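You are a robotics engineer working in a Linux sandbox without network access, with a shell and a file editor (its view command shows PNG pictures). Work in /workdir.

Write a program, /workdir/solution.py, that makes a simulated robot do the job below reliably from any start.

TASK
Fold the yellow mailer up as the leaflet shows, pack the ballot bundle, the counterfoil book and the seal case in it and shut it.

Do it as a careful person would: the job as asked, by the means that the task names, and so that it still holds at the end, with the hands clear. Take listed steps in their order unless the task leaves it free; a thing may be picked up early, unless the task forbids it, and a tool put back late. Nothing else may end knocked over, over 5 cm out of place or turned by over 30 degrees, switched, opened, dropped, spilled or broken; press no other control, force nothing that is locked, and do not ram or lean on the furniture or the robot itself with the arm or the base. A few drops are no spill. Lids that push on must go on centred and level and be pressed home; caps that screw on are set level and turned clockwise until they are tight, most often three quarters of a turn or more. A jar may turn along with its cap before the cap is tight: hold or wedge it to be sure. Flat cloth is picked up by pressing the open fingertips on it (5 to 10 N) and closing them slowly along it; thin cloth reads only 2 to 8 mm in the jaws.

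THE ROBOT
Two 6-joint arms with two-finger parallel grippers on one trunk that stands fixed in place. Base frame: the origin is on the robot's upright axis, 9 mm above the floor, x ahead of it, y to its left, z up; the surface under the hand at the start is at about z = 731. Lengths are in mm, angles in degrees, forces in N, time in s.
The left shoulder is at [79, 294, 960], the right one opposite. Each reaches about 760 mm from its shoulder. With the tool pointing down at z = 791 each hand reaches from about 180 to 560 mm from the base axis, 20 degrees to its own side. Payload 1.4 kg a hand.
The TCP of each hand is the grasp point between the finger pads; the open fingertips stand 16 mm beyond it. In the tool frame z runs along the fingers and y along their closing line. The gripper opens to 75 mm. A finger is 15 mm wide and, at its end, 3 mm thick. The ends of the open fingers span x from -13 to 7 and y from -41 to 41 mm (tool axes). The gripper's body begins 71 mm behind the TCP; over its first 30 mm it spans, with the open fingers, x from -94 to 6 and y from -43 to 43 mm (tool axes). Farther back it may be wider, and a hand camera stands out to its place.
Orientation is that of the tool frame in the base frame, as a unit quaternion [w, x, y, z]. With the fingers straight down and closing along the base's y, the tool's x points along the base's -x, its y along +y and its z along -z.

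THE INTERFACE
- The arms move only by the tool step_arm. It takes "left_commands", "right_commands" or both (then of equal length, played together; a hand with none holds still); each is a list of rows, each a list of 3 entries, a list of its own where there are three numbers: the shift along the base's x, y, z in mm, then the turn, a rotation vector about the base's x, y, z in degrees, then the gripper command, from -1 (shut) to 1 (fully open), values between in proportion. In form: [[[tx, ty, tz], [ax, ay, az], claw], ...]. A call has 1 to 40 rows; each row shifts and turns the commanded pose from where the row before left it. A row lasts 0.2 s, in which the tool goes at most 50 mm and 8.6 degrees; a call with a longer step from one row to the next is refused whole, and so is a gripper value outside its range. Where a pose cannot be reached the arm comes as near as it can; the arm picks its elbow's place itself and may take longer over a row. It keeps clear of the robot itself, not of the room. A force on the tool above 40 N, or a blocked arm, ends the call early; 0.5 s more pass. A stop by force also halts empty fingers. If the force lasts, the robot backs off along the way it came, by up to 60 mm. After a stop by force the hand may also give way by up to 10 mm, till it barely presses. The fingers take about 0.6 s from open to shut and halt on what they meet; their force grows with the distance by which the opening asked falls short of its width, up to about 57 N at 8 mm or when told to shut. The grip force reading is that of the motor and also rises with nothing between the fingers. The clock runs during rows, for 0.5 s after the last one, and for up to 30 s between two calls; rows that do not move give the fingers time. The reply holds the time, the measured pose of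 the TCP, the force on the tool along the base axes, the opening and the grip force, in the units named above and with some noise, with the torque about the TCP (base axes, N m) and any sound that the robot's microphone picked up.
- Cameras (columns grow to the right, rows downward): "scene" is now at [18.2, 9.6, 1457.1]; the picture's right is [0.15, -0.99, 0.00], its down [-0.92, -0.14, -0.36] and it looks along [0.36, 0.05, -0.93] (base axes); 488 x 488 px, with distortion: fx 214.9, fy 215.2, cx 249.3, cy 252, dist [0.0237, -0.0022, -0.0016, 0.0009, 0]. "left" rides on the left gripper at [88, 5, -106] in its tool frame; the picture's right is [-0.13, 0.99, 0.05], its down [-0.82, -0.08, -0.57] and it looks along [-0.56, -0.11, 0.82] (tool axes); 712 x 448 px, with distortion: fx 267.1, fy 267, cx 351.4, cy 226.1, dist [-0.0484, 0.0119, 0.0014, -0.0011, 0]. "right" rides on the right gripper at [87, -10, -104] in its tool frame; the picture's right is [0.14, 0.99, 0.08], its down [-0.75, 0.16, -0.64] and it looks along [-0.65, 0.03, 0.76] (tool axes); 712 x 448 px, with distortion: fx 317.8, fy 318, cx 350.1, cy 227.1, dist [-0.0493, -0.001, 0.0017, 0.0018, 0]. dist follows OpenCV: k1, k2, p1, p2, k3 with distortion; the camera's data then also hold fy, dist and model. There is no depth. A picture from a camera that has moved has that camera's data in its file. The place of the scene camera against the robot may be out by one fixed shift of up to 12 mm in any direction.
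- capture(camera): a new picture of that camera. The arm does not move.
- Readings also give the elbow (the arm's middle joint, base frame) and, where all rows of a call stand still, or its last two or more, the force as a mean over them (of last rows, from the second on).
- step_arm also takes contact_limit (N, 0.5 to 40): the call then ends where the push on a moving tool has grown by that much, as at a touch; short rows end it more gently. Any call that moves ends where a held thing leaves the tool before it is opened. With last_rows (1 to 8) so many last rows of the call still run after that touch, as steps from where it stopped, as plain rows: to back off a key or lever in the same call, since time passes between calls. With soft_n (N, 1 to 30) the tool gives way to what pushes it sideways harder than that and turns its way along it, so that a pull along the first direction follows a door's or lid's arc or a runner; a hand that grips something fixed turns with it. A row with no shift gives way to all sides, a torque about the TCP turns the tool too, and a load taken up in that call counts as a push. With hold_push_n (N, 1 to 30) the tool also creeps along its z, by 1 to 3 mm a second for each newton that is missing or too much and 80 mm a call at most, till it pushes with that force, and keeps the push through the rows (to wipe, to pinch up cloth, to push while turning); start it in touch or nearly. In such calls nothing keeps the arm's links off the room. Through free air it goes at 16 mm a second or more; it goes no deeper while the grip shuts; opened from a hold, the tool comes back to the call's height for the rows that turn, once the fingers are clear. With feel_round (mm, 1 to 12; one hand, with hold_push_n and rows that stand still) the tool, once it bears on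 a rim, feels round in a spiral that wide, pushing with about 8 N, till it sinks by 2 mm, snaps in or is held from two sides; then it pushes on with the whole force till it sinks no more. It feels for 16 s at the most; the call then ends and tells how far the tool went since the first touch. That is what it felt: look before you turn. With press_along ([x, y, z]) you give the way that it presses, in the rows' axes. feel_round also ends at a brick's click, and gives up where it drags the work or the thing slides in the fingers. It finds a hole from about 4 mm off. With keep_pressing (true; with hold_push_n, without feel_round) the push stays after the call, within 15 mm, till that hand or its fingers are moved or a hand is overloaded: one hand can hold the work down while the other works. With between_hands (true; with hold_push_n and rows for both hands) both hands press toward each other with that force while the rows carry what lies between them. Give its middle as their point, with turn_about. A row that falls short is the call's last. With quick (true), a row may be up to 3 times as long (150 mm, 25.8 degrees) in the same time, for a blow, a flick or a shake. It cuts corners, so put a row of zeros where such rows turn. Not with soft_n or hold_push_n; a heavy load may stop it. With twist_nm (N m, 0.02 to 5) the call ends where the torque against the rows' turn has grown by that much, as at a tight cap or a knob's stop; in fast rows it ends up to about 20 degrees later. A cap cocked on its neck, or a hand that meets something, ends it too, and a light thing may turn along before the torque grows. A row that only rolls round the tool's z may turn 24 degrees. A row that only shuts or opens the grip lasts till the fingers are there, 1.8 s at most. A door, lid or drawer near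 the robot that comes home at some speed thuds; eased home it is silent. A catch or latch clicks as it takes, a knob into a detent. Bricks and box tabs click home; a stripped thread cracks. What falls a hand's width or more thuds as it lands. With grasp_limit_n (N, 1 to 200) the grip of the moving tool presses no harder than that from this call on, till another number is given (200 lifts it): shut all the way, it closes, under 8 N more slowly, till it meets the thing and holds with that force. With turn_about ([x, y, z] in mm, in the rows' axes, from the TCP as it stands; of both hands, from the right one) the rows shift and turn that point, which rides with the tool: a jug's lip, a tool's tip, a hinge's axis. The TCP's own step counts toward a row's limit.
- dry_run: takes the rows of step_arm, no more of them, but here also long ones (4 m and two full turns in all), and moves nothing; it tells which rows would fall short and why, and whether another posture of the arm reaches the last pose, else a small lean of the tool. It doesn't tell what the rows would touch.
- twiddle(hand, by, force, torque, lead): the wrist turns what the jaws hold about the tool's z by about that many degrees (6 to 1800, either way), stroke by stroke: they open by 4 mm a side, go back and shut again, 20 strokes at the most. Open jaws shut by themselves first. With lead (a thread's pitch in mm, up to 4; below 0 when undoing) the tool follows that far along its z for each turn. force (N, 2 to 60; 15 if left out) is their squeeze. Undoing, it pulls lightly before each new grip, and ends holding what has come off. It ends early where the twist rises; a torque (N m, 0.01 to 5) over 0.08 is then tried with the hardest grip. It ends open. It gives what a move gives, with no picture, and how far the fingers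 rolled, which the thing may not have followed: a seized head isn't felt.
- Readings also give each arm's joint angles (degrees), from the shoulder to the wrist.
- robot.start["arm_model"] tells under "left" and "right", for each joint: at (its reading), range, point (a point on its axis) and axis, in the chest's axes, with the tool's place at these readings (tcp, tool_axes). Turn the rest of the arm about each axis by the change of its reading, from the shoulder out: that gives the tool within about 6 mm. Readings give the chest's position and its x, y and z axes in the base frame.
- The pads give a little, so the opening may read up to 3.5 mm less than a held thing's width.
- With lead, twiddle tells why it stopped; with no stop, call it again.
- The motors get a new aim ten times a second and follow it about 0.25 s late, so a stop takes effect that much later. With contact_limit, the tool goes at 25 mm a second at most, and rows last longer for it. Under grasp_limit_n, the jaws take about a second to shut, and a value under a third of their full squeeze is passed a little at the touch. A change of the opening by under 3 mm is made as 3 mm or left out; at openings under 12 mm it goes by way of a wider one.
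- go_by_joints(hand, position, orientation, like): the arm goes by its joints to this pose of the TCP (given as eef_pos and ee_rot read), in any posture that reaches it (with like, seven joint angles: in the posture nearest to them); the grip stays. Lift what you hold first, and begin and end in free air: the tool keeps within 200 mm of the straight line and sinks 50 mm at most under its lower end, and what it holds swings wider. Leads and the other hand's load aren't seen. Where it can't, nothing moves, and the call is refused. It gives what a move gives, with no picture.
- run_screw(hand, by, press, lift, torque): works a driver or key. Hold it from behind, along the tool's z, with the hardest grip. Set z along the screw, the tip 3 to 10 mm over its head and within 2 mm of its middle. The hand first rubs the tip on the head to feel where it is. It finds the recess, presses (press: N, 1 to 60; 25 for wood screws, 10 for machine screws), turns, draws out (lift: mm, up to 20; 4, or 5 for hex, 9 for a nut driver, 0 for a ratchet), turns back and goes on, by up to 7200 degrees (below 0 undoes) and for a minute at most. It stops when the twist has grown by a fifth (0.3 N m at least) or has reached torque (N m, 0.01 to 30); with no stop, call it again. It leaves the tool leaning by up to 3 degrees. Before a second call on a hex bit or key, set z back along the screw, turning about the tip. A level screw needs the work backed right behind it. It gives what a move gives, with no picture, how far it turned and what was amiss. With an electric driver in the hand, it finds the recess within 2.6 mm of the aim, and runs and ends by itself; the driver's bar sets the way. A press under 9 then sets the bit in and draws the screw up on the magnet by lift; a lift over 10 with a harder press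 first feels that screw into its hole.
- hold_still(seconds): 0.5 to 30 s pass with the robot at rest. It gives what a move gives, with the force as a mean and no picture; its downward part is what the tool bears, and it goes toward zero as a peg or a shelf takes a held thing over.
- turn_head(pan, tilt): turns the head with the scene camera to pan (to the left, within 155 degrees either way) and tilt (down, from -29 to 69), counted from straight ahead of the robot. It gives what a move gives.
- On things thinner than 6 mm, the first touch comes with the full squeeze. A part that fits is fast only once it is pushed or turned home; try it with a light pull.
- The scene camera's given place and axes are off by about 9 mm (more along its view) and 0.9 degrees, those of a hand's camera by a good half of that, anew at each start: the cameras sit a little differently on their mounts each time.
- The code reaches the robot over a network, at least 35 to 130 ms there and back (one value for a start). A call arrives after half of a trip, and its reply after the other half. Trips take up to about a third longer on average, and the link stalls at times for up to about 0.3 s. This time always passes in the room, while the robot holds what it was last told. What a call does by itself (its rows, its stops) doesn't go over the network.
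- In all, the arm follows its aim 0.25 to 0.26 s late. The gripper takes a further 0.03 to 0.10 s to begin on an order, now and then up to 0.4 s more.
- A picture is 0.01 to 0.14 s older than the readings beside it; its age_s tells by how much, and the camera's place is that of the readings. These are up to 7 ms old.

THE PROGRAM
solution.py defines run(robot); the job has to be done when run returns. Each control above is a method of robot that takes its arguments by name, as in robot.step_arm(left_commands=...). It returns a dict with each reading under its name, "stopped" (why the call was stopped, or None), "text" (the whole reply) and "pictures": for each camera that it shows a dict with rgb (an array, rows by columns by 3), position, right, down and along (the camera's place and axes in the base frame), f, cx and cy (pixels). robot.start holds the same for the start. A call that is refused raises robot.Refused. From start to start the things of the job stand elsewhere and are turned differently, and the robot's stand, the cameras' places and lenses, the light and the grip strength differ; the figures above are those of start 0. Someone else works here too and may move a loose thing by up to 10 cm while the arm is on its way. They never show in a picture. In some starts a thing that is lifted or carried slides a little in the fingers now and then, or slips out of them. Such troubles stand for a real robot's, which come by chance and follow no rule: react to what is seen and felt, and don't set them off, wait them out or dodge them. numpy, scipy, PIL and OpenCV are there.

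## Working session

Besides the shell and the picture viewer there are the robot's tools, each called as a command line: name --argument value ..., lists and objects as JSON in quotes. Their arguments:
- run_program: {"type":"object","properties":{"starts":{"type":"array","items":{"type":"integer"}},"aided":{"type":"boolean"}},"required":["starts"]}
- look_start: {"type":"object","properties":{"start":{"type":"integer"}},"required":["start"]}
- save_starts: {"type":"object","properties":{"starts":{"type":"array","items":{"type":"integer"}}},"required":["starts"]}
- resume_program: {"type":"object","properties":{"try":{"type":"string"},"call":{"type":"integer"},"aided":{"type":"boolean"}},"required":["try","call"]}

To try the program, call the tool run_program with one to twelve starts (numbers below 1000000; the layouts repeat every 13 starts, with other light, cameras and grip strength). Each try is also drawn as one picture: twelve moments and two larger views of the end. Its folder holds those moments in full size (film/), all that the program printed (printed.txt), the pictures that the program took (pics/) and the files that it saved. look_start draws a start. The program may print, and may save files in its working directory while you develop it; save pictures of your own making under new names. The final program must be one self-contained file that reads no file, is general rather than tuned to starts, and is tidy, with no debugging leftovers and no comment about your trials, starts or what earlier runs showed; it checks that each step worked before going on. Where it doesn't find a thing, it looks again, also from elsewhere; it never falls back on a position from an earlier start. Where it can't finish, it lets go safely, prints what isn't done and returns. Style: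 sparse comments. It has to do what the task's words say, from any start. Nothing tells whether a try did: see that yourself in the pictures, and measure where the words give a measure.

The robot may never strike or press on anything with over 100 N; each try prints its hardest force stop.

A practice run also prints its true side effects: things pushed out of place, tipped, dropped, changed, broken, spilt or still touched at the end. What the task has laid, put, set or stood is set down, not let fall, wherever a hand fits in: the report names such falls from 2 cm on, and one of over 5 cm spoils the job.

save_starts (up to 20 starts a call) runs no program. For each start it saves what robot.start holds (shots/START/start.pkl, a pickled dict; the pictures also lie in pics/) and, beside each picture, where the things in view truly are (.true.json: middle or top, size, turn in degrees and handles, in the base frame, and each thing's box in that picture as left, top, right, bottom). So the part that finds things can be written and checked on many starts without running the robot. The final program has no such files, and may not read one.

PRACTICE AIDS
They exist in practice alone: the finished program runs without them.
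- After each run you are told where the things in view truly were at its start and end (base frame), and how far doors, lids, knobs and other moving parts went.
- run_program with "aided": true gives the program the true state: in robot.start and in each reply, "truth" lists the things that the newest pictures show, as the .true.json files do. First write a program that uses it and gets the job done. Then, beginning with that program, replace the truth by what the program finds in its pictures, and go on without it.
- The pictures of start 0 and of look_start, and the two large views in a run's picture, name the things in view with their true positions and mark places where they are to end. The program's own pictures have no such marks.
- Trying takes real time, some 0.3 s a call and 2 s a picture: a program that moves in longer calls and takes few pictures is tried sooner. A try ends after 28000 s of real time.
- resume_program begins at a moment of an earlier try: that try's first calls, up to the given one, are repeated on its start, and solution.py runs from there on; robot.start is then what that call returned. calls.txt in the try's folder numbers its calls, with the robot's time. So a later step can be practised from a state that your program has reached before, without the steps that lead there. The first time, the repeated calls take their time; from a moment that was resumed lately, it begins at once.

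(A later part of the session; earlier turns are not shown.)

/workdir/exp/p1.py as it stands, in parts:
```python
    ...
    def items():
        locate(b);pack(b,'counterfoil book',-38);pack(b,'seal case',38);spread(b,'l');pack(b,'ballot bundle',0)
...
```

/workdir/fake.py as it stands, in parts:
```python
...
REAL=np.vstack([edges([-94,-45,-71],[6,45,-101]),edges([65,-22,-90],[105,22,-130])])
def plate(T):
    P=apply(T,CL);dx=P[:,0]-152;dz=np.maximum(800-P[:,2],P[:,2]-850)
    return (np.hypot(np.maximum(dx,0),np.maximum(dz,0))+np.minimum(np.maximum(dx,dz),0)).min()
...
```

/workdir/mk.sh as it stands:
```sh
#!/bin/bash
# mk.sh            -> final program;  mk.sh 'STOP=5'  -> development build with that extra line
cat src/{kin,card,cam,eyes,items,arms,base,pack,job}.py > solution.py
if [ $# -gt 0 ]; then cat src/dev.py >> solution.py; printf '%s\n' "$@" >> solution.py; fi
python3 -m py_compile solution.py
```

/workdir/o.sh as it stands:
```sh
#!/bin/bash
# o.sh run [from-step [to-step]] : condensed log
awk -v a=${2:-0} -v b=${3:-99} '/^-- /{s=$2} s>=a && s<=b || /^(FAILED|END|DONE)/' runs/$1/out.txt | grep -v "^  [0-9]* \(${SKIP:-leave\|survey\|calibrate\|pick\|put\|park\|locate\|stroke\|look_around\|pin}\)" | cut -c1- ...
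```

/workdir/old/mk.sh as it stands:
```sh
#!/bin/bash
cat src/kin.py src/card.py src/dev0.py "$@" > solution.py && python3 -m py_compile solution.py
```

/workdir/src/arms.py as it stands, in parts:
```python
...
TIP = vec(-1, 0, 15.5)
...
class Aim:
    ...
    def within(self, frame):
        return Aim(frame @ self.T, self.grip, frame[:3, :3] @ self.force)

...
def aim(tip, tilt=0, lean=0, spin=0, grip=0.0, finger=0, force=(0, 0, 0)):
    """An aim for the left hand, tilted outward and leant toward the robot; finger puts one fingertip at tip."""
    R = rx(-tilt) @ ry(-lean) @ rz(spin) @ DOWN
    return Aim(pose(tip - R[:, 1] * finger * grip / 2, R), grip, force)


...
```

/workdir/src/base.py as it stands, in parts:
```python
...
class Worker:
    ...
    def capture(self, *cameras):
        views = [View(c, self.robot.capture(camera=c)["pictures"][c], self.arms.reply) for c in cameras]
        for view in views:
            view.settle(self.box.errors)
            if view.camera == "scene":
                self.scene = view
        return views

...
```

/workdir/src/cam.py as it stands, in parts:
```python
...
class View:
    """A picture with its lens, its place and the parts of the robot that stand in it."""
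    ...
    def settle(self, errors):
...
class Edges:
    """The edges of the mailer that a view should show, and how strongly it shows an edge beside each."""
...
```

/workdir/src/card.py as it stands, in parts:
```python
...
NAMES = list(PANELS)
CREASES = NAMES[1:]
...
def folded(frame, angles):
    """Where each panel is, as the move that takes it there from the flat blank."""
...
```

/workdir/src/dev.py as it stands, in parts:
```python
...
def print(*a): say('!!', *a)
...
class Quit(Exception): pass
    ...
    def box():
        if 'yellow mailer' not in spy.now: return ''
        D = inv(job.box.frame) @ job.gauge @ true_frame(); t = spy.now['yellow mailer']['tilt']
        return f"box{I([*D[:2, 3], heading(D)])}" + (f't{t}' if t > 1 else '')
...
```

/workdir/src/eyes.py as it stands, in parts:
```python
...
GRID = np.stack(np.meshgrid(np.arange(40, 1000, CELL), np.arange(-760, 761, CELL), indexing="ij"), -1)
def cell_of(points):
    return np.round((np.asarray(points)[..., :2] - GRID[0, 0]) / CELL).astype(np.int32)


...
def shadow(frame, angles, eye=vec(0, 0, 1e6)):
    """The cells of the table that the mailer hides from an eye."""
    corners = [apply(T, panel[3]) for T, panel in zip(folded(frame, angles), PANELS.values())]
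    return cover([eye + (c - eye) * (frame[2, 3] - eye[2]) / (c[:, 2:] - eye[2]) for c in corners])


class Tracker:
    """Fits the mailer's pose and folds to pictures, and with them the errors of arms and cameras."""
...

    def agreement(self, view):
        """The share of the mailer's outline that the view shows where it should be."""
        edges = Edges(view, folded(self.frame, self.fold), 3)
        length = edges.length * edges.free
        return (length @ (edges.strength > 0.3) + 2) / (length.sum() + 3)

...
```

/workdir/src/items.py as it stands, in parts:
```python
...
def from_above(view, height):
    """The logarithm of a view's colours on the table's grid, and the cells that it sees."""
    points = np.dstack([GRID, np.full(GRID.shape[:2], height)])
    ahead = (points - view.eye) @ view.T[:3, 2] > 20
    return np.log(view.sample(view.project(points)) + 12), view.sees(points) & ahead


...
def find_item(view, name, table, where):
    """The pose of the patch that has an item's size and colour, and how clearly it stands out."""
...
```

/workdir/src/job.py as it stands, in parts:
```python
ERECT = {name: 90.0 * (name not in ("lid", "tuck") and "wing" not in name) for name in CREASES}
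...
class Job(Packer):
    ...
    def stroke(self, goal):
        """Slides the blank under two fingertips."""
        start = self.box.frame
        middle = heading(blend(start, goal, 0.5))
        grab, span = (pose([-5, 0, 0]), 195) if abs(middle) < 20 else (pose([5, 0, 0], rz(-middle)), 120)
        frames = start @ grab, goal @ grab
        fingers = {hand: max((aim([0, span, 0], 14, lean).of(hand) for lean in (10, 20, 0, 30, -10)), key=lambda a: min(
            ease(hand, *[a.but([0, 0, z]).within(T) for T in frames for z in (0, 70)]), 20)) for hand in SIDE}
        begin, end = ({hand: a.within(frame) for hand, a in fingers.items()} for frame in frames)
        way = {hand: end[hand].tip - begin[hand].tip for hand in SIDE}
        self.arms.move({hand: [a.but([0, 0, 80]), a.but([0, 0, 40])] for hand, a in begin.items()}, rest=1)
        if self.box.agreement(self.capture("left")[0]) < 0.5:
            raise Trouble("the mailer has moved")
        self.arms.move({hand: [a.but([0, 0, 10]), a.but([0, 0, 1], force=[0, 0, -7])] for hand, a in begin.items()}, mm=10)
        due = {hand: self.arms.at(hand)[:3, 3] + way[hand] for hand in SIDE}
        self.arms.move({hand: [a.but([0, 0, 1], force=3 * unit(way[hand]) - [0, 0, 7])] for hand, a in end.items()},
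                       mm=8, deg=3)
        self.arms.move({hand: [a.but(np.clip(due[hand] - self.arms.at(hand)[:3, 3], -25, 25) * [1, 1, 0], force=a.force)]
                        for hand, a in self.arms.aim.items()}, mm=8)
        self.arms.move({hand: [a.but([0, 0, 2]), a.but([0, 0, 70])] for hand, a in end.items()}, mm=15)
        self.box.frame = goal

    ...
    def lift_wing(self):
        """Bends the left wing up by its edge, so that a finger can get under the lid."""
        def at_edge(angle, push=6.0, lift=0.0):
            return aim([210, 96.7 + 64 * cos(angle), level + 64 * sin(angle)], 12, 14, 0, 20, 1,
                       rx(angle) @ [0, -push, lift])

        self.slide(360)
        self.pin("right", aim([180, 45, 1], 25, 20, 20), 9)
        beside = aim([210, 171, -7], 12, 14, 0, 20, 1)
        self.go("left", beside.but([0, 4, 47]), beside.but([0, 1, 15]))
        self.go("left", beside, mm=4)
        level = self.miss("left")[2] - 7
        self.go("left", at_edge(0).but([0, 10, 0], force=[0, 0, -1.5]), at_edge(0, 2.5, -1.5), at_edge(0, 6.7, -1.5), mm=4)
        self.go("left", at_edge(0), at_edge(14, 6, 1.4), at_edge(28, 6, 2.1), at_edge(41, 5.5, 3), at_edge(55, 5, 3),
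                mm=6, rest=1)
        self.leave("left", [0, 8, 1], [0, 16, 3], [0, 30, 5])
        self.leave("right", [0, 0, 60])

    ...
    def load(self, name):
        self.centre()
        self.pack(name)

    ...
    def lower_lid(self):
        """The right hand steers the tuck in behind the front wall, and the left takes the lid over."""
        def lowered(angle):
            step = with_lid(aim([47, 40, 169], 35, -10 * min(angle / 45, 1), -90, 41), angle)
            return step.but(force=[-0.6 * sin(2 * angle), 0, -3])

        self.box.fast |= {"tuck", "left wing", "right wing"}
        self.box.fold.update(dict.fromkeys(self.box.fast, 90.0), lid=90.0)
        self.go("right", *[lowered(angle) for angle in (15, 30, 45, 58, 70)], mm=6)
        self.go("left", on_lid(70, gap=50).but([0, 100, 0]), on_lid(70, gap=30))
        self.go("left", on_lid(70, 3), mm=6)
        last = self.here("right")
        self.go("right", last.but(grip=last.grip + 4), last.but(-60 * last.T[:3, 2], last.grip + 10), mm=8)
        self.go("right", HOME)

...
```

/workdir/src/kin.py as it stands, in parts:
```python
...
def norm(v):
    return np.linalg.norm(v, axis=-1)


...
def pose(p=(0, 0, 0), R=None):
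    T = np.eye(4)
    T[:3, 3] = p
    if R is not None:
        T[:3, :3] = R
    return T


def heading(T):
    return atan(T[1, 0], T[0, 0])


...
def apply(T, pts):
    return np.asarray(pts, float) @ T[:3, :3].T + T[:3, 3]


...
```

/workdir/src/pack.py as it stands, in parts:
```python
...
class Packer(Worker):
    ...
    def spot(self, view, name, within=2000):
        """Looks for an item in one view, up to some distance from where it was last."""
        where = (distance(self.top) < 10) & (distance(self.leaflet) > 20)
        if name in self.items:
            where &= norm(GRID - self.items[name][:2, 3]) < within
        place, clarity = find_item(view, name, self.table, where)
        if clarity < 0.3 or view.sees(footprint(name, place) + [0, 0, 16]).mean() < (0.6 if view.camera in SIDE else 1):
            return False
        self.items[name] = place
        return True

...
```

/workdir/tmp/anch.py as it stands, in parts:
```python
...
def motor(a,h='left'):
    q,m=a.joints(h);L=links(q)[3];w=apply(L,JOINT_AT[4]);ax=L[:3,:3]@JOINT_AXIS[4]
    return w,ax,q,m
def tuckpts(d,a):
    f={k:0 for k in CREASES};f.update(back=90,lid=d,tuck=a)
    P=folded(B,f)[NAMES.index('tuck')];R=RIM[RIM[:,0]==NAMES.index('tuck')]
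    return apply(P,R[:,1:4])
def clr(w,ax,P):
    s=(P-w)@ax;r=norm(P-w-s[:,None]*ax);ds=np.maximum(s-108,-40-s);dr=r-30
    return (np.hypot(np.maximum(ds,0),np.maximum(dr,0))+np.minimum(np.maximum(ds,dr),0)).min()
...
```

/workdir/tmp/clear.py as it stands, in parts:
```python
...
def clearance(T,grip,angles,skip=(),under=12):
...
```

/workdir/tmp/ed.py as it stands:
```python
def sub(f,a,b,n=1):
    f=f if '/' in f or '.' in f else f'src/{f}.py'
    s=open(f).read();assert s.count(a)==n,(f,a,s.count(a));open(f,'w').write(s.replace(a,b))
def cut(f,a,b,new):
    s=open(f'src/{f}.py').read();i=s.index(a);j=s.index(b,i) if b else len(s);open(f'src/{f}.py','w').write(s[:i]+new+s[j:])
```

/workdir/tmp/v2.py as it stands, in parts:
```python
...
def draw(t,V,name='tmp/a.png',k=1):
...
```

resume_program --try "080_start1" --call 450 --aided true

```text
start 1: the program ran to its end; ended at 920 s after 36 calls; force stops 0; side effects: none; picture: runs/081_start1/film.png
truly, at the start (base frame, mm): yellow mailer middle [393.0, -127.0, 733.0], turned -87.0 degrees; ballot bundle middle [598.0, 215.0, 739.0], turned 31.0 degrees; yellow mailer inside top [397.0, -127.0, 734.0], turned -87.0 degrees; counterfoil book middle [619.0, 84.0, 739.0], turned -165.0 degrees; seal case middle [498.0, -422.0, 739.0], turned -43.0 degrees; yellow mailer front wall middle [290.0, -132.0, 733.0], turned to 0.0 degrees (shut 90.0, open 0.0); yellow mailer right front ear middle [298.0, -267.0, 733.0], turned to -0.0 degrees (shut 90.0, open 0.0); yellow mailer right outer wall middle [400.0, -272.0, 733.0], turned to -0.0 degrees (shut 90.0, open 0.0); yellow mailer right wall top middle [402.0, -312.0, 733.0], turned to 0.0 degrees (shut 90.0, open 0.0); yellow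 mailer back wall middle [496.0, -122.0, 733.0], turned to -0.0 degrees (shut 90.0, open 0.0); yellow mailer right back ear middle [501.0, -257.0, 733.0], turned to 0.0 degrees (shut 90.0, open 0.0); yellow mailer right inner wall middle [404.0, -351.0, 733.0], turned to 0.0 degrees (shut 90.0, open 0.0); yellow mailer left front ear middle [285.0, 3.0, 733.0], turned to -0.0 degrees (shut 90.0, open 0.0); yellow mailer left outer wall middle [386.0, 18.0, 733.0], turned to 0.0 degrees (shut 90.0, open 0.0); yellow mailer left back ear middle [488.0, 13.0, 733.0], turned to 0.0 degrees (shut 90.0, open 0.0); yellow mailer left wall top middle [384.0, 58.0, 733.0], turned to 0.0 degrees (shut 90.0, open 0.0)
truly, at the end (base frame, mm): yellow mailer middle [453.0, 6.0, 733.0], turned -82.0 degrees; ballot bundle middle [455.0, 67.0, 742.0], turned 2.0 degrees; counterfoil book middle [474.0, -50.0, 742.0], turned -163.0 degrees; seal case middle [456.0, 4.0, 742.0], turned 8.0 degrees; yellow mailer left lid wing middle [434.0, 102.0, 819.0], turned to 89.2 degrees (shut 90.0, open 0.0); yellow mailer left wall top middle [438.0, 111.0, 806.0], turned to 79.8 degrees (shut 90.0, open 0.0); yellow mailer left outer wall middle [437.0, 114.0, 770.0], turned to 89.7 degrees (shut 90.0, open 0.0); yellow mailer left inner wall middle [438.0, 107.0, 771.0], turned to 99.6 degrees (shut 90.0, open 0.0); yellow mailer right lid wing middle [461.0, -88.0, 819.0], turned to 93.9 degrees (shut 90.0, open 0.0); yellow mailer right wall top middle [467.0, -98.0, 806.0], turned to 89.5 degrees (shut 90.0, open 0.0); yellow mailer right outer wall middle [468.0, -101.0, 770.0], turned to 89.6 degrees (shut 90.0, open 0.0); yellow mailer right inner wall middle [467.0, -94.0, 770.0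], turned to 89.9 degrees (shut 90.0, open 0.0); yellow mailer tuck flap middle [378.0, -4.0, 870.0], turned to 47.1 degrees (shut 90.0, open 0.0); yellow mailer lid middle [464.0, 8.0, 842.0], turned to 55.2 degrees (shut 90.0, open 0.0); yellow mailer front wall middle [387.0, -3.0, 769.0], turned to 90.9 degrees (shut 90.0, open 0.0); yellow mailer back wall middle [518.0, 16.0, 769.0], turned to 91.0 degrees (shut 90.0, open 0.0)
truly, parts that move: yellow mailer front wall turns from 90 (shut) to 0 (open) degrees: 0 at the start, 0 to 159.4 on the way, 90.9 at the end; yellow mailer right front ear turns from 90 (shut) to 0 (open) degrees: -0 at the start, -71.1 to 172 on the way, 89.6 at the end; yellow mailer right outer wall turns from 90 (shut) to 0 (open) degrees: -0 at the start, -0 to 90.3 on the way, 89.6 at the end; yellow mailer right wall top turns from 90 (shut) to 0 (open) degrees: 0 at the start, -0.3 to 97.6 on the way, 89.5 at the end; yellow mailer back wall turns from 90 (shut) to 0 (open) degrees: -0 at the start, -0.9 to 149.5 on the way, 91 at the end; yellow mailer right back ear turns from 90 (shut) to 0 (open) degrees: 0 at the start, -29.8 to 166.5 on the way, 89.6 at the end; yellow mailer right inner wall turns from 90 (shut) to 0 (open) degrees: 0 at the start, 0 to 108.6 on the way, 89.9 at the end; yellow mailer left front ear turns from 90 (shut) to 0 (open) degrees: -0 at the start, -71.1 to 172 on the way, 89.6 at the end
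```

```bash
cd /workdir && SKIP='survey\|let_go\|clamp' ./o.sh 081_start1 19 19 | head -30; python3 - <<'EOF'
import pickle,sys,numpy as np,cv2
L=[e for e in pickle.load(open('runs/081_start1/log.pkl','rb')) if e['call']=='capture' and e['kw']['camera']=='right']
print([e['n'] for e in L])
I=[np.asarray(e['reply']['pictures']['right']['rgb'],np.uint8)[40:340,240:560] for e in L[3:9]]
im=np.vstack([np.hstack(I[:3]),np.hstack(I[3:])]);cv2.imwrite('tmp/a.png',(255*(im[...,::-1]/255.)**.7).astype(np.uint8))
EOF
```

```text
-- 19 shut the lid
  453 tow l[-14 105 51]e[0 -2 -1]F[-2 1 8]g9 box[-1 -3 0] 
 * 455 see 0.92 [409 -2 0] box[0 -1 0] lt=90/81 li=90/100 rt=102/90
  456 span_tuck r[58 210 208]e[0 0 0]F[-2 0 -1]g70 box[0 -1 0] tuck=40 rw=94
  458 span_tuck r[88 125 248]e[-1 -2 -1]F[-4 1 -2]g70 box[0 -1 0] 
  460 span_tuck r[88 40 248]e[-2 1 -1]F[-3 1 -1]g70 box[0 -1 0] 
  462 span_tuck r[70 40 238]e[1 1 3]F[1 0 0]g70 l[-12 107 51]e[0 -2 -1]F[-2 1 7]g9 box[0 -1 0] tuck=44
  464 span_tuck r[57 40 220]e[4 4 0]F[3 0 2]g70 l[-12 107 51]e[0 -2 -1]F[-2 0 7]g9 box[0 -1 0] lid=7 tuck=56
  466 span_tuck r[53 40 200]e[3 4 3]F[2 1 7]g70 l[-12 107 51]e[0 -2 -1]F[0 0 5]g9 box[0 -1 0] lid=12 tuck=80
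  468 span_tuck r[48 40 180]e[1 4 20]F[0 5 11]g50 l[-12 107 51]e[0 -2 -1]F[-1 0 4]g9 box[0 -1 0] tuck=91
  470 span_tuck r[51 40 170]e[-4 3 29]F[0 5 18]g41 l[-12 107 51]e[0 -2 -1]F[0 -1 5]g9 box[0 -1 0] 
  472 leave l[-63 253 139]e[1 1 0]F[-1 -1 0]g0 box[4 4 1] tuck=103 ri=90
 * 474 see 0.73 [415 4 2] box[-2 -2 -1] b=98/91 lid=0/14 tuck=106/103 lt=90/80 li=90/100 rt=102/90 ri=78/90 rw=89/94
  475 lower_lid r[-31 40 87]e[-9 5 -18]F[0 1 4]g41 box[28 2 5] lid=84 tuck=75 ro=90
  476 lower_lid l[-3 45 130]e[-2 0 0]F[-2 1 0]g0 box[29 2 5] 
  477 lower_lid l[-13 45 104]e[-7 7 -10]F[2 0 1]g0 box[29 2 5] 
  478 lower_lid r[-72 74 114]e[2 -1 3]F[1 0 -2]g50 box[32 2 6] tuck=59
  479 lower_lid r[-73 252 139]e[1 0 -1]F[-1 0 -1]g0 box[32 2 6] 
  481 shut l[-19 45 75]e[-3 7 3]F[-1 4 16]g0 box[32 2 6] lid=87 tuck=40
  482 shut l[-19 45 143]e[2 0 3]F[0 1 0]g0 box[33 1 7] lid=58 tuck=46
 * 486 see 0.69 [448 8 8] box[0 -1 0] b=96/91 lid=83/55 tuck=90/47 lt=90/80 li=90/100
 * 486 see 0.58 [457 11 13] box[-10 -2 -5] b=98/91 lid=98/55 tuck=90/47 lt=90/80 li=90/100
FAILED 19 shut the lid could not fold the lid
END f=91 b=91 lid=55 tuck=47 lfe=90 lbe=90 lo=90 lt=80 li=100 lw=89 rfe=90 rbe=90 ro=90 rt=90 ri=90 rw=94 wall 101
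[454, 457, 459, 461, 463, 465, 467, 469, 471, 474, 485]
```

View /workdir/tmp/a.png

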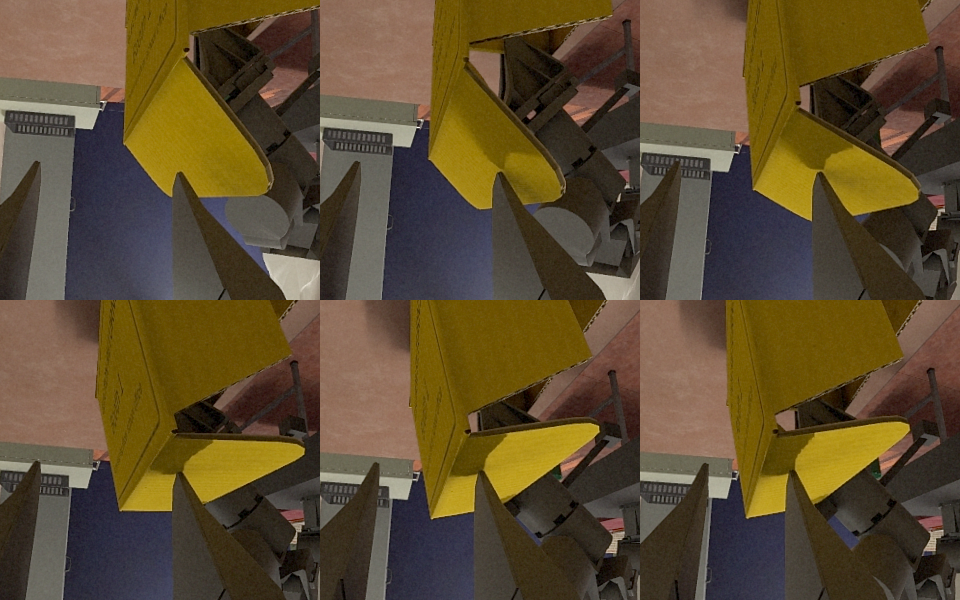

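```bash
cd /workdir && cat tmp/anch.py | head -40; sed -n '/def bulk/,/^def /p' src/kin.py | head -30
```

```text
exec(open('fake.py').read().split("if __name__")[0])
B=pose([410,0,741.5])
def motor(a,h='left'):
    q,m=a.joints(h);L=links(q)[3];w=apply(L,JOINT_AT[4]);ax=L[:3,:3]@JOINT_AXIS[4]
    return w,ax,q,m
def tuckpts(d,a):
    f={k:0 for k in CREASES};f.update(back=90,lid=d,tuck=a)
    P=folded(B,f)[NAMES.index('tuck')];R=RIM[RIM[:,0]==NAMES.index('tuck')]
    return apply(P,R[:,1:4])
def clr(w,ax,P):
    s=(P-w)@ax;r=norm(P-w-s[:,None]*ax);ds=np.maximum(s-108,-40-s);dr=r-30
    return (np.hypot(np.maximum(ds,0),np.maximum(dr,0))+np.minimum(np.maximum(ds,dr),0)).min()
def rep(name,a):
    a=a.within(B);w,ax,q,m=motor(a)
    print(name,'q',np.round(q),'m',round(m),'plate',round(plate(a.T@pose(-TIP))),'table',round(apply(a.T@pose(-TIP),REAL)[:,2].min()-740),'w',np.round(w-B[:3,3]),[round(clr(w,ax,tuckpts(d,t))) for d,t in((2,30),(2,46),(2,53),(5,70),(10,60),(10,90),(25,60),(-12,85))])
if __name__=='__main__':
    rep('front35',aim([-66.5,55,42],35,0,-90));rep('side30',aim([-22,104.7,38],0,30))
    for t,v,z in((45,60,48),(50,65,54),(55,70,58),(60,70,60)):
        for s in(-90,90): rep(f'front {t} {v} {s}',aim([-66.5,v,z],t,0,s))
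    for l,u in((31,-14),(40,-14),(45,-20),(50,-20),(55,-20)): rep(f'side {l} {u}',aim([u,104.7,50],0,l))
def bulk(q, side, opening):
    """Balls (centre, radius) that fill the gripper, and those that fill the rest of the arm."""
    gripper = [(x, y, -85, 33) for x in (-20, -70) for y in (-25, 25)]
    for z, out, radius, xs in ((12, 2, 6, (0,)), (3, 4, 7, (1, -9)), (-7, 6, 9, (0, -14)), (-19, 8, 11, (-2, -16, -30)),
                               (-35, 11, 15, (-4, -26, -48)), (-56, 14, 22, (-8, -44, -80))):
        gripper += [(x, s * (opening / 2 + out), z, radius) for x in xs for s in (1, -1)]
    wrist = [(-44, 0, z, 38) for z in range(-240, -100, 30)] + [(-90, 0, -166, 42), (95, 0, -118, 30)]
    balls = np.array(gripper + wrist + [(x, 0, -117, 15) for x in (10, 30, 50, 70)], float)
    balls[:, :3] = apply(forward(q, side), balls[:, :3])
    joints = [apply(T, at) * [1, side, 1] for T, at in zip(links(q), JOINT_AT)]
    arm = [(*p, 68) for a, b in zip(joints[1:3], joints[2:4]) for p in np.linspace(a, b, 7)]
    return balls[:len(gripper)], np.vstack([balls[len(gripper):], arm])
```

```bash
cd /workdir && ./mk.sh && cat > tmp/anch2.py <<'EOF'
exec(open('tmp/anch.py').read().split("if __name__=='__main__'")[0])
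def rep2(name,a):
    A=a.within(B);w,ax,q,m=motor(A);o=[]
    for lid in (0,6,12,18):
        mc=min(clr(w,ax,tuckpts(lid,t)) for t in range(30,140,10));hc=99
        for t in range(40,140,10):
            f={k:0 for k in CREASES};f.update(back=90,lid=lid,tuck=t)
            hc=min([hc,*clearance(a.T,9,f,[n for n in NAMES if n!='tuck'],99).values()])
        o.append((round(mc),round(hc)))
    f=dict(ERECT,**{'left wing':92,'right wing':92})
    builtins.print(name,'q',np.round(q),'m',round(m),'plate',round(plate(A.T@pose(-TIP))),'table',round(apply(A.T@pose(-TIP),REAL)[:,2].min()-740),o,{k:round(v) for k,v in clearance(a.T,9,f,[n for n in NAMES if n not in('front','left wing')],12).items()})
rep2('front35',aim([-66.5,55,42],35,0,-90))
for t,v,z in((45,60,48),(50,65,54),(55,62,55),(60,58,56),(65,55,58)): rep2(f'front {t} {v}',aim([-66.5,v,z],t,0,-90))
for l,u,z in((45,-14,51),(45,-26,57),(50,-24,58),(55,-20,58),(55,-14,54),(60,-14,58)): rep2(f'side {l} {u}',aim([u,104.7,z],0,l))
EOF
python3 tmp/anch2.py
```

```text
front35 q [ 32.  24. 124.  12.  61. -53.] m 51 plate 116 table 69 [(-17, 26), (-22, 13), (-26, 0), (-24, -1)] {'tip/front': 3, 'finger/front': 4}
front 45 60 q [ 27.  22. 130.   4.  51. -55.] m 45 plate 116 table 49 [(3, 24), (-1, 11), (0, 0), (6, -1)] {'tip/front': 3, 'finger/front': 4}
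front 50 65 q [ 24.  21. 133.   1.  45. -56.] m 42 plate 116 table 42 [(22, 23), (19, 11), (21, 1), (27, -1)] {'tip/front': 3, 'finger/front': 4}
front 55 62 q [ 22.  22. 135.  -5.  41. -55.] m 39 plate 116 table 30 [(33, 25), (31, 12), (31, 1), (37, -1)] {'tip/front': 3, 'finger/front': 4}
front 60 58 q [ 21.  24. 137. -12.  36. -53.] m 34 plate 116 table 18 [(43, 26), (41, 13), (41, 2), (45, -1)] {'tip/front': 3, 'finger/front': 4}
front 65 55 q [ 19.  26. 139. -20.  31. -51.] m 29 plate 116 table 8 [(54, 28), (52, 16), (52, 4), (54, -1)] {'tip/front': 3, 'finger/front': 4}
side 45 -14 q [ 39.  19. 136. -14. 117.  30.] m 39 plate 61 table 52 [(39, 1), (28, -1), (19, -1), (11, -1)] {'finger/left wing': 0, 'plate/left wing': 3}
side 45 -26 q [ 41.  17. 138. -12. 118.  31.] m 37 plate 49 table 58 [(52, 9), (41, -1), (31, -1), (24, -1)] {'finger/front': 10, 'finger/left wing': 6}
side 50 -24 q [ 42.  17. 142. -20. 121.  30.] m 33 plate 49 table 46 [(66, 16), (54, 6), (44, 0), (35, -1)] {'finger/front': 9}
side 55 -20 q [ 44.  19. 145. -30. 124.  29.] m 30 plate 52 table 33 [(76, 22), (64, 10), (53, -1), (44, -1)] {'finger/front': 7}
side 55 -14 q [ 43.  21. 144. -31. 124.  28.] m 31 plate 58 table 29 [(69, 17), (57, 5), (46, 0), (37, -1)] {'finger/front': 8}
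side 60 -14 q [ 44.  22. 148. -41. 127.  26.] m 27 plate 60 table 20 [(85, 27), (72, 13), (61, 1), (51, -1)] {'finger/front': 6}
```

```bash
cd /workdir && cat src/cam.py src/items.py; cat tmp/v2.py; SKIP='let_go' ./o.sh 080_start2 0 2 | grep -v "pick\|put\|park" | head -30; SKIP='let_go\|put' ./o.sh 080_start6 0 2 | grep "spot\|see\|gauge\|!!" | head -20
```

```text
def yellowness(rgb):
    return (rgb[..., 1] - rgb[..., 2]) / (rgb[..., 1] + rgb[..., 2] + 20)


class View:
    """A picture with its lens, its place and the parts of the robot that stand in it."""

    def __init__(self, camera, picture, reply):
        self.camera = camera
        self.rgb = cv2.GaussianBlur(np.asarray(picture["rgb"], np.float32), (0, 0), 0.7)
        self.f = vec(picture["f"], picture.get("fy", picture["f"]))
        self.centre = vec(picture["cx"], picture["cy"])
        self.dist = np.array(picture.get("dist", np.zeros(5)), float)
        u, _, vt = np.linalg.svd(np.array([picture["right"], picture["down"], picture["along"]], float).T)
        self.mount = pose(picture["position"], u @ vt)
        self.joints = {hand: inverse(reading(reply, hand), side)[0] for hand, side in SIDE.items()}
        self.opening = {hand: reply[hand + "_opening"] for hand in SIDE}
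        self.play = np.zeros(6)
        if camera in SIDE:
            self.mount = inv(reading(reply, camera)) @ self.mount

    def on_mount(self, errors):
        return pose(errors[6:9]) @ self.mount @ pose(R=rot(errors[9:12]))

    def placed(self, errors):
        """The camera's pose, given six joint offsets, the shift and turn of its mount and the shoulder's shift."""
        if self.camera not in SIDE:
            return self.on_mount(errors)
        tool = forward(self.joints[self.camera] + errors[:6] + self.play, SIDE[self.camera])
        return pose(errors[12:]) @ tool @ self.on_mount(errors)

    def settle(self, errors):
        self.T = self.placed(errors[self.camera])
        self.eye = self.T[:3, 3]
        parts = []
        for hand, side in SIDE.items():
            own = hand == self.camera
            gripper, arm = bulk(self.joints[hand] + errors[hand][:6] + own * self.play, side, self.opening[hand])
            parts.append(np.vstack([gripper] if own else [gripper, arm]) + [*errors[hand][12:], 0])
        self.balls = np.vstack(parts)

    def project(self, points, T=None):
        p = apply(inv(self.T if T is None else T), points)
        z = np.maximum(p[..., 2], 1.0)
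        x, y = p[..., 0] / z, p[..., 1] / z
        r = np.minimum(x * x + y * y, 3.5)
        k1, k2, p1, p2, k3 = self.dist
        return np.stack([x * k + 2 * p1 * x * y + p2 * (r + 2 * x * x),
                         y * k + p1 * (r + 2 * y * y) + 2 * p2 * x * y], -1) * self.f + self.centre

    def sample(self, pixels):
        return cv2.remap(self.rgb, pixels.astype(np.float32), None, cv2.INTER_LINEAR, borderMode=cv2.BORDER_REPLICATE)

    def sees(self, points):
        """Which points are in the picture and not behind the robot."""
        pixels, centres, radii = self.project(points), self.balls[:, :3] - self.eye, self.balls[:, 3] + 3
        along = unit(points - self.eye) @ centres.T
        hidden = (dot(centres, centres) - along ** 2 < radii ** 2) & (along > 0)
        hidden &= along - radii < norm(points - self.eye)[..., None]
        past_trunk = np.cross(points - self.eye, TRUNK_EDGE - self.eye)[..., 1] > 0
        return ((pixels > 3) & (pixels < vec(*self.rgb.shape[1::-1]) - 4)).all(-1) & ~hidden.any(-1) & (
            past_trunk | (self.eye[0] > TRUNK_EDGE[0]))


class Edges:
    """The edges of the mailer that a view should show, and how strongly it shows an edge beside each."""

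    def __init__(self, view, places, reach, panels=None):
        rim = RIM if panels is None else RIM[panels[RIM[:, 0].astype(int)]]
        panel, crease = rim[:, 0].astype(int), rim[:, 7] > 0
        R, each = places[panel, :3, :3], np.arange(len(rim))
        point, out, face = dot(R, rim[:, None, 1:4]) + places[panel, :3, 3], dot(R, rim[:, None, 4:7]), R[..., 2]
        normal = unit(np.cross(np.cross(out, face), point - view.eye))
        normal *= np.where(dot(normal, out) < 0, -1, 1)[:, None]
        within = cast(places, view.eye, point - 1.5 * out - view.eye)
        within[panel, each] = np.inf
        point += normal * 1.5 * np.where(crease, 1, abs(dot(normal, face)))[:, None]
        pixel = view.project(point)
        step = view.project(point + normal) - pixel
        scale = np.maximum(norm(step), 1e-3)
        beyond = cast(places, view.eye, point + normal * (2 + 1.5 / scale)[:, None] - view.eye)
        free, gap = np.isinf(beyond.min(0)), (beyond.min(0) - 1) * norm(point - view.eye)
        behind = places[beyond.argmin(0)]
        level = (abs(dot(behind[:, :3, 2], face)) > 0.97) & (abs(dot(behind[:, :3, 2], point - behind[:, :3, 3])) < 4)
        keep = (within.min(0) > 0.998) & (free | ~level & (crease | (gap > -3))) & view.sees(point)
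        self.panel, self.point, self.normal, self.free, self.scale = (a[keep] for a in (panel, point, normal, free, scale))
        self.length = np.minimum(norm(np.cross(np.cross(out, face), unit(point - view.eye)))[keep] * self.scale * 2, 1)
        self.offset = self.strength = np.zeros(0)
        if keep.any():
            self.search(view, pixel[keep], unit(step[keep]), np.clip(reach * self.scale, 1.5, 50))

    def search(self, view, pixel, way, reach):
        offsets = np.arange(-np.ceil(reach.max()) - 2.5, np.ceil(reach.max()) + 2.6, 0.5)
        rgb = view.sample(pixel[:, None] + way[:, None] * offsets[:, None])
        inner, outer, offsets, each = rgb[:, :-8], rgb[:, 8:], offsets[4:-4], np.arange(len(pixel))
        contrast = norm(rgb[:, 2:-6] - rgb[:, 6:-2]) / (np.maximum(norm(inner), norm(outer)) + 20)
        drop = yellowness(inner) - yellowness(outer) * np.minimum((norm(outer) + 20) / (norm(inner) + 20), 1)
        gate = np.where(self.free[:, None], drop - 0.02, yellowness(outer) - 0.17)
        gate = np.clip(np.minimum(gate, yellowness(inner) - 0.2) / 0.06, 0, 1)
        strength = gate * contrast / (contrast + np.where(self.free, 0.08, 0.06)[:, None])
        peak = (contrast[:, 1:-1] >= contrast[:, :-2]) & (contrast[:, 1:-1] >= contrast[:, 2:])
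        near = np.exp(-0.5 * (offsets[1:-1] / reach[:, None]) ** 2) * (abs(offsets[1:-1]) <= reach[:, None])
        merit = strength[:, 1:-1] * near * peak
        k = merit.argmax(1) + 1
        a, b, c = (contrast[each, k + i] for i in (-1, 0, 1))
        self.offset = (offsets[k] + np.clip(0.25 * (a - c) / np.minimum(a - 2 * b + c, -1e-6), -0.5, 0.5)) / self.scale
        self.strength = merit.max(1)


ITEMS = {"ballot bundle": vec(90, 54), "counterfoil book": vec(90, 46), "seal case": vec(75, 48)}


def from_above(view, height):
    """The logarithm of a view's colours on the table's grid, and the cells that it sees."""
    points = np.dstack([GRID, np.full(GRID.shape[:2], height)])
    ahead = (points - view.eye) @ view.T[:3, 2] > 20
    return np.log(view.sample(view.project(points)) + 12), view.sees(points) & ahead


def distance(cells):
    return CELL * ndimage.distance_transform_edt(~cells) if cells.any() else np.full(cells.shape, 1e3)


def hull(cells):
    return cover([cv2.convexHull(GRID[cells].astype(np.float32))[:, 0]] if cells.any() else [])


def map_table(view, frame, angles):
    """The cells of the table top, and those of large pale things on it, such as the leaflet."""
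    colour, seen = from_above(view, frame[2, 3])
    colour, mailer = cv2.GaussianBlur(colour, (0, 0), 1.2), distance(shadow(frame, angles))
    around = seen & (abs(mailer - 40) < 20) & (GRID[..., 0] > frame[0, 3])
    tint = colour - np.median(colour[around], 0)
    even = seen & (norm(np.dstack(np.gradient(colour, axis=(0, 1)))) < 0.04)
    even &= (np.ptp(tint, axis=-1) < 0.16) & (abs(tint.mean(-1) + 0.15) < 0.5)
    patches = ndimage.label(ndimage.binary_opening(ndimage.median_filter(even, 3), iterations=3))[0]
    top = hull(np.isin(patches, patches[around]) & (patches > 0))
    pale = (tint[..., 2] > 0.3) & (tint[..., 1] > 0.2) & (mailer > 10) & (distance(top) < 100)
    patches, count = ndimage.label(pale & (GRID[..., 0] > 450))
    large = [hull(top & (patches == k)) for k in range(1, count + 1) if (top & (patches == k)).sum() > 1000]
    return top, np.any(large + [top & False], 0)


def find_item(view, name, table, where):
    """The pose of the patch that has an item's size and colour, and how clearly it stands out."""
    colour, seen = from_above(view, table + 12)
    where = where & seen
    if not where.any():
        return None, 0
    window = ndimage.find_objects((distance(where) < 70).astype(int))[0]
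    colour, where = colour[window], where[window]
    red, green, blue = np.moveaxis(colour - np.median(colour[where], 0), -1, 0)
    odd = np.tanh(np.maximum(np.maximum(2.5 * (red - green), blue - 0.2) if name == "seal case" else blue, 0))
    scores = []
    for turn in range(0, 180, 15):
        u, v = np.moveaxis((GRID[:35, :35] - GRID[17, 17]) @ rz(turn)[:2, :2], -1, 0)
        ends, sides = abs(u) - ITEMS[name][0] / 2, abs(v) - ITEMS[name][1] / 2
        out = np.maximum(ends, sides)
        masks = [out < -4] + [(abs(out - 11) < 5) & (edge > 0) & (s * along > 0)
                              for edge, along in ((ends, u), (sides, v)) for s in (1, -1)]
        inside, *beside = [cv2.filter2D(odd, -1, mask / mask.sum()) for mask in masks]
        red, green, blue = np.moveaxis(cv2.filter2D(colour, -1, (out < -8) / (out < -8).sum()), -1, 0)
        pink, reddish = red - 1.5 * green + 0.5 * blue - 0.14, red - green - 0.46
        fits = {"ballot bundle": np.minimum(pink, -reddish), "counterfoil book": -pink, "seal case": reddish}[name]
        scores.append((inside - (np.max(beside, 0) + np.mean(beside, 0)) / 2) * np.clip(0.6 + fits / 0.1, 0, 1))
    score = np.max(scores, 0) * where
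    return trace_item(view, ITEMS[name], [*GRID[window].reshape(-1, 2)[score.argmax()], table]), score.max()


def trace_item(view, size, near):
    """The pose near a place at which an item's edges run best along those in the view."""
    patch = np.stack(np.meshgrid(np.arange(-80, 81.0), np.arange(-60, 61.0), 16, indexing="ij"), -1)[:, :, 0]
    best = -1
    for turn in range(0, 180, 3):
        T, score = pose(near, rz(turn)), 0
        eye = apply(inv(T), view.eye)
        picture = cv2.GaussianBlur(view.sample(view.project(apply(T, patch))) ** 0.5, (0, 0), 1.5)
        for axis, window in enumerate([(int(size[1]), 1), (1, int(size[0]))]):
            strength = (1 + axis) * norm(cv2.blur(np.gradient(picture, axis=axis), window)) ** 0.5
            for s in (1, -1):
                flank = max(s * eye[axis] - size[axis] / 2, 0) * 16 / eye[2]
                score += sum(np.roll(strength, -s * round(size[axis] / 2 + extra), axis) for extra in (0, flank))
        score -= score.max() * (norm(patch[..., :2]) / 30) ** 4
        if score.max() > best:
            best, found = score.max(), T @ pose(patch.reshape(-1, 3)[score.argmax()] * [1, 1, 0])
    return found
# replay follow() on logged surveys: python3 tmp/v2.py run [call ...]
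import pickle,sys,time,copy,numpy as np
exec(''.join(open(f'src/{n}.py').read() for n in 'kin card cam eyes items'.split()))
TN={'front':'front wall','back':'back wall','lid':'lid','tuck':'tuck flap'}
for _h in SIDE: TN.update({f'{_h} {a}':f'{_h} {b}' for a,b in(('front ear','front ear'),('back ear','back ear'),('outer','outer wall'),('top','wall top'),('inner','inner wall'),('wing','lid wing'))})
def short(n): return n if n in('lid','tuck') else ''.join(w[0] for w in n.split())
def surveys(run,calls=None):
    L=pickle.load(open(f'runs/{run}/log.pkl','rb'))
    for i,e in enumerate(L):
        if 'follow' in e and (not calls or e['n'] in calls):
            f=e['follow'][0];t=Tracker(740);t.frame,t.fold,t.errors=copy.deepcopy((f['frame'],f['fold'],f['errors']))
            V=[View(x['kw']['camera'],x['reply']['pictures'][x['kw']['camera']],x['last']) for x in L[i+1-f['nv']:i+1]]
            for v in V: v.settle(t.errors)
            yield e['n'],t,V,f
def draw(t,V,name='tmp/a.png',k=1):
    ims=[]
    for v in V:
        im=cv2.resize(np.clip(v.rgb,0,255).astype(np.uint8),None,fx=k,fy=k);E=Edges(v,folded(t.frame,t.fold),3)
        for p,s,fr in zip(v.project(E.point),E.strength,E.free): cv2.circle(im,tuple(np.round((p+.5)*k-.5).astype(int).tolist()),1,((0,255,0) if fr else (0,160,255)) if s>.3 else ((255,0,0) if fr else (255,0,255)),-1)
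        ims.append(np.pad(im,((0,int(488*k)-im.shape[0]),(0,0),(0,0))))
    im=np.hstack(ims)
    if name: cv2.imwrite(name,im[...,::-1])
    return im
if __name__=='__main__':
    for n,t,V,f in surveys(sys.argv[1],[int(a) for a in sys.argv[2:]]):
        if f['creases'] or sys.argv[2:]:
            t0=time.time();q=t.follow(V,f['creases'])
            print(n,f'{q:.2f} {time.time()-t0:.1f}s',*[f"{short(k)}={t.fold[k]:.0f}/{f['truth'][m]['now']:.0f}" for k,m in TN.items() if m in f['truth'] and (k in f['creases'] or abs(t.fold[k]-f['truth'][m]['now'])>4)])
            if sys.argv[2:]: draw(t,V)
-- 0 find the things
  1 look_around l[-140 480 238]e[0 0 -2]F[-1 -1 -1]g75 r[-140 480 238]e[-2 0 -2]F[-2 -1 -1]g75 box[5 147 7] 
  4 calibrate l[-38 83 148]e[-1 1 -2]F[1 -1 1]g75 r[-96 374 148]e[-2 0 -2]F[0 0 0]g75 box[-13 -4 0] 
  7 calibrate l[-58 5 88]e[-3 2 -3]F[-1 1 2]g75 r[-96 293 88]e[-2 0 -3]F[0 0 1]g75 box[-13 -4 0] 
  10 calibrate l[-90 -11 128]e[0 0 -1]F[-2 1 0]g75 r[-123 269 128]e[0 0 -2]F[-2 1 -2]g75 box[-13 -4 0] 
  13 calibrate l[7 37 138]e[-2 1 -3]F[2 0 0]g75 r[-41 340 138]e[-2 -1 -4]F[1 0 0]g75 box[-13 -4 0] 
 * 15 spot scene ballot bundle True [609 423 78] err [2 -2 -1]
 * 15 spot scene counterfoil book True [477 -286 162] err [5 3 0]
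 * 15 spot scene seal case True [418 558 135] err [0 2 0]
gauge [3 1 1] [-0.3  0.  -0.1  1.7  0.6  1.3 -2.2 -3.3 -3.3 -0.  -0.1 -0.1  8.2  0.9  0.7] [ 0.2  0.1  0.1 -3.5 -0.3 -1.8 -2.4 -4.5  3.7 -0.1 -0.2 -0.1 -7.3 -1.1 -0.4]
== 0 call 16 t=25
-- 1 clear a space
 * 16 spot scene ballot bundle True [609 423 78] err [1 1 -1]
 * 18 spot left ballot bundle True [610 428 78] err [6 0 -1]
  29 survey l[-52 109 130]e[1 0 3]F[1 0 1]g0 r[-112 387 130]e[0 -2 3]F[2 0 0]g0 box[0 0 0] 
 * 32 see 0.98 [409 149 7] box[-1 -1 0]
 * 32 spot scene counterfoil book True [477 -286 162] err [3 1 0]
 * 34 spot right counterfoil book True [472 -285 162] err [-2 1 0]
  45 survey l[-52 108 130]e[0 0 2]F[1 0 0]g0 r[-112 388 130]e[1 1 3]F[2 1 -2]g2 box[-1 -1 0] 
 * 48 see 0.99 [409 149 7] box[-1 -1 0]
== 1 call 49 t=79
-- 2 lay the mailer straight
  50 stroke l[-5 195 40]e[-1 0 -2]F[-1 0 1]g0 r[-5 195 40]e[0 1 0]F[2 0 1]g0 box[-1 -1 0] 
!! slide the mailer: the mailer has moved
  58 survey l[-52 108 130]e[1 1 3]F[2 1 1]g0 r[-112 388 130]e[3 1 3]F[1 2 0]g0 box[-1 -1 0] 
 * 61 see 0.98 [409 148 7] box[-1 0 0]
  62 stroke l[-5 195 40]e[-1 0 -1]F[1 -1 -1]g0 r[-5 195 40]e[-1 -1 0]F[0 0 1]g0 box[-1 0 0] 
!! slide the mailer: the mailer has moved
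  70 survey l[-53 109 130]e[0 1 2]F[1 1 0]g0 r[-112 388 130]e[2 2 2]F[2 1 0]g0 box[-1 0 0] 
 * 73 see 0.98 [409 148 7] box[-1 0 0]
 * 15 spot scene ballot bundle True [437 165 108] err [1 -4 1]
 * 15 spot scene counterfoil book True [231 259 132] err [2 -4 2]
 * 15 spot scene seal case True [391 -411 78] err [2 -2 2]
gauge [-3 -1 -1] [ 0.4  0.4  0.4 -1.6  1.5  1.8 -4.6  4.2  7.8 -0.2 -0.3 -0.4 -5.6 -0.6 -1. ] [ 0.7  0.2  0.2  1.1  2.8 -4.7 -3.  -3.  -0.4 -0.2  0.3  0.1  3.3  0.9  1.3]
 * 16 spot scene counterfoil book True [231 259 132] err [2 -2 2]
 * 18 spot left counterfoil book True [227 264 129] err [-4 -1 -1]
 * 32 see 0.98 [303 -97 13] box[0 1 0]
 * 32 spot scene ballot bundle True [436 165 108] err [0 -2 1]
 * 34 spot left ballot bundle False [436 165 108] err [0 -2 1]
!! put the ballot bundle aside: the ballot bundle is not under the hand
 * 44 see 0.98 [303 -97 13] box[-1 0 0]
 * 44 spot scene ballot bundle True [436 165 108] err [0 -2 1]
 * 46 spot left ballot bundle False [436 165 108] err [0 -2 1]
!! put the ballot bundle aside: the ballot bundle is not under the hand
 * 56 see 0.98 [303 -97 13] box[-1 1 0]
 * 56 spot scene ballot bundle True [436 165 108] err [0 -2 1]
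 * 58 spot left ballot bundle False [436 165 108] err [0 -2 1]
!! put the ballot bundle aside: the ballot bundle is not under the hand
 * 68 see 0.98 [303 -97 13] box[-1 1 0]
 * 68 spot scene ballot bundle True [436 165 108] err [0 -2 1]
```

```bash
cd /workdir && cat > tmp/v4.py <<'EOF'
exec(open('tmp/v2.py').read().split("if __name__")[0])
def at(run,n):
    L=pickle.load(open(f'runs/{run}/log.pkl','rb'));e=next(e for e in L if e['n']==n)
    f=next(x for x in L if x['n']>=n and 'follow' in x)['follow'][0];t=Tracker(740);t.frame,t.fold,t.errors=f['frame'],f['fold'],f['errors']
    c=e['kw']['camera'];v=View(c,e['reply']['pictures'][c],e['last']);v.settle(t.errors);return t,v
if __name__=='__main__':
    I=[]
    for a in sys.argv[1:]:
        r,n=a.split(':');t,v=at(r,int(n));print(t.agreement(v));I.append(draw(t,[v],None))
    cv2.imwrite('tmp/a.png',np.hstack(I)[...,::-1])
EOF
python3 tmp/v4.py 080_start2:51 080_start6:34
```

```text
0.30537270032304203
0.8726352494847348
```

View /workdir/tmp/a.png

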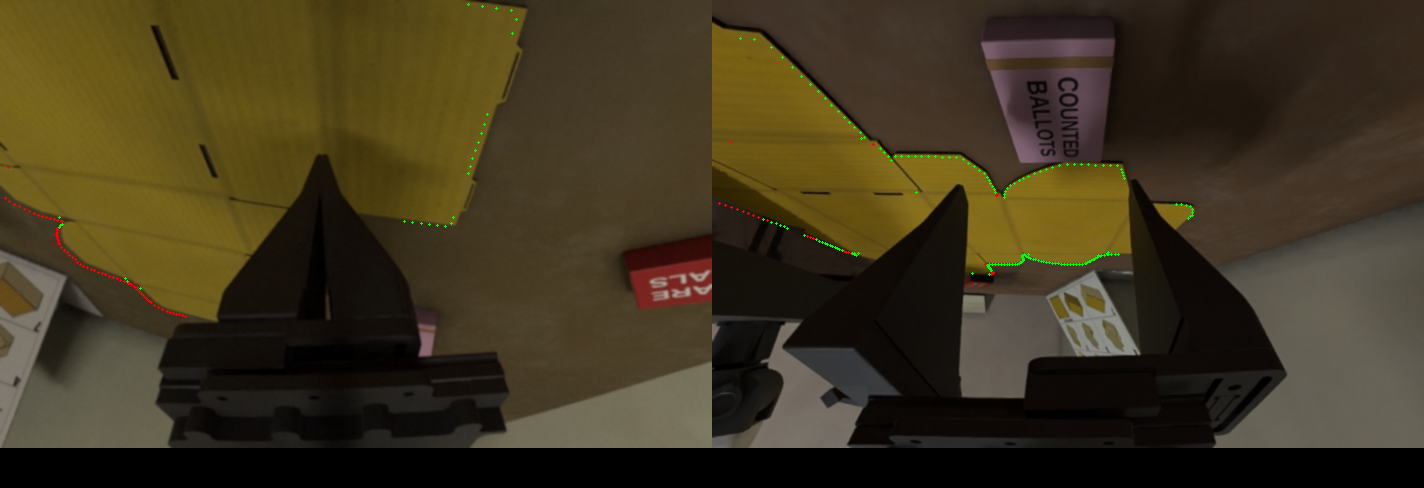

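```bash
cd /workdir && cat > tmp/e.py <<'EOF'
exec(open('tmp/ed.py').read())
sub('eyes','def agreement(self, view):','def agreement(self, view, reach=3):')
sub('eyes','''        edges = Edges(view, folded(self.frame, self.fold), 3)
        length''','''        edges = Edges(view, folded(self.frame, self.fold), reach)
        length''')
sub('job','self.capture("left")[0]) < 0.5','self.capture("left")[0], 15) < 0.5')
sub('items','def find_item(view, name, table, where):','def find_item(view, name, table, where, bare):')
sub('items','''    if not where.any():
        return None, 0
''','''    if not (where & bare).any():
        return None, 0
    ground = np.median(colour[where & bare], 0)
''')
sub('items','colour - np.median(colour[where], 0)','colour - ground')
sub('pack','''find_item(view, name, self.table, where)''','''find_item(view, name, self.table, where, ~shadow(self.box.frame, self.box.fold))''')
EOF
python3 tmp/e.py; cat > tmp/t.py <<'EOF'
exec(open('tmp/v4.py').read().split("if __name__=='__main__':\n    I")[0])
t,v=at('080_start6',34);w=norm(GRID-[436,165])<130
for b in (w,~shadow(t.frame,t.fold)):
    p,c=find_item(v,'ballot bundle',t.frame[2,3]-1.5,w,b);print(p[:2,3],heading(p),c)
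EOF
python3 tmp/t.py
```

```text
[437.13631618 170.08058809] 108.0 0.28768462
[437.13631618 170.08058809] 108.0 0.29011652
```

```bash
cd /workdir && cat >> tmp/t.py <<'EOF'
colour,seen=from_above(v,t.frame[2,3]+10.5);g=np.median(colour[w&seen&b],0)
def C(p): return colour[tuple(cell_of(p))]
for d in ((0,0),(20,15),(-20,-15),(56,0),(-56,0),(0,38),(0,-38)):
    c=C(apply(p,[*d,0]));print(d,np.exp(c).round()-12,(c-g).round(2),round(c[0]-1.5*c[1]+.5*c[2]-.14,2))
print(np.exp(g)-12)
i,j=cell_of(p[:3,3]);im=np.clip(np.exp(colour[i-30:i+30,j-30:j+30])-12,0,255).astype(np.uint8);cv2.imwrite('tmp/a.png',cv2.resize(im[...,::-1],None,fx=6,fy=6))
EOF
python3 tmp/t.py
```

```text
[437.13631618 170.08058809] 108.0 0.28768462
[437.13631618 170.08058809] 108.0 0.29011652
(0, 0) [61. 43. 47.] [-0.02 -0.08  0.34] 0.16
(20, 15) [67. 48. 52.] [ 0.06 -0.    0.43] 0.17
(-20, -15) [79. 59. 67.] [0.2  0.17 0.63] 0.15
(56, 0) [51. 41. 33.] [-0.17 -0.13  0.06] -0.05
(-56, 0) [101.  80.  17.] [ 0.42  0.43 -0.35] -0.51
(0, 38) [63. 49. 36.] [0.01 0.02 0.14] -0.06
(0, -38) [30. 22. 14.] [-0.57 -0.56 -0.46] -0.06
[62.34754  48.092518 29.876705]
```

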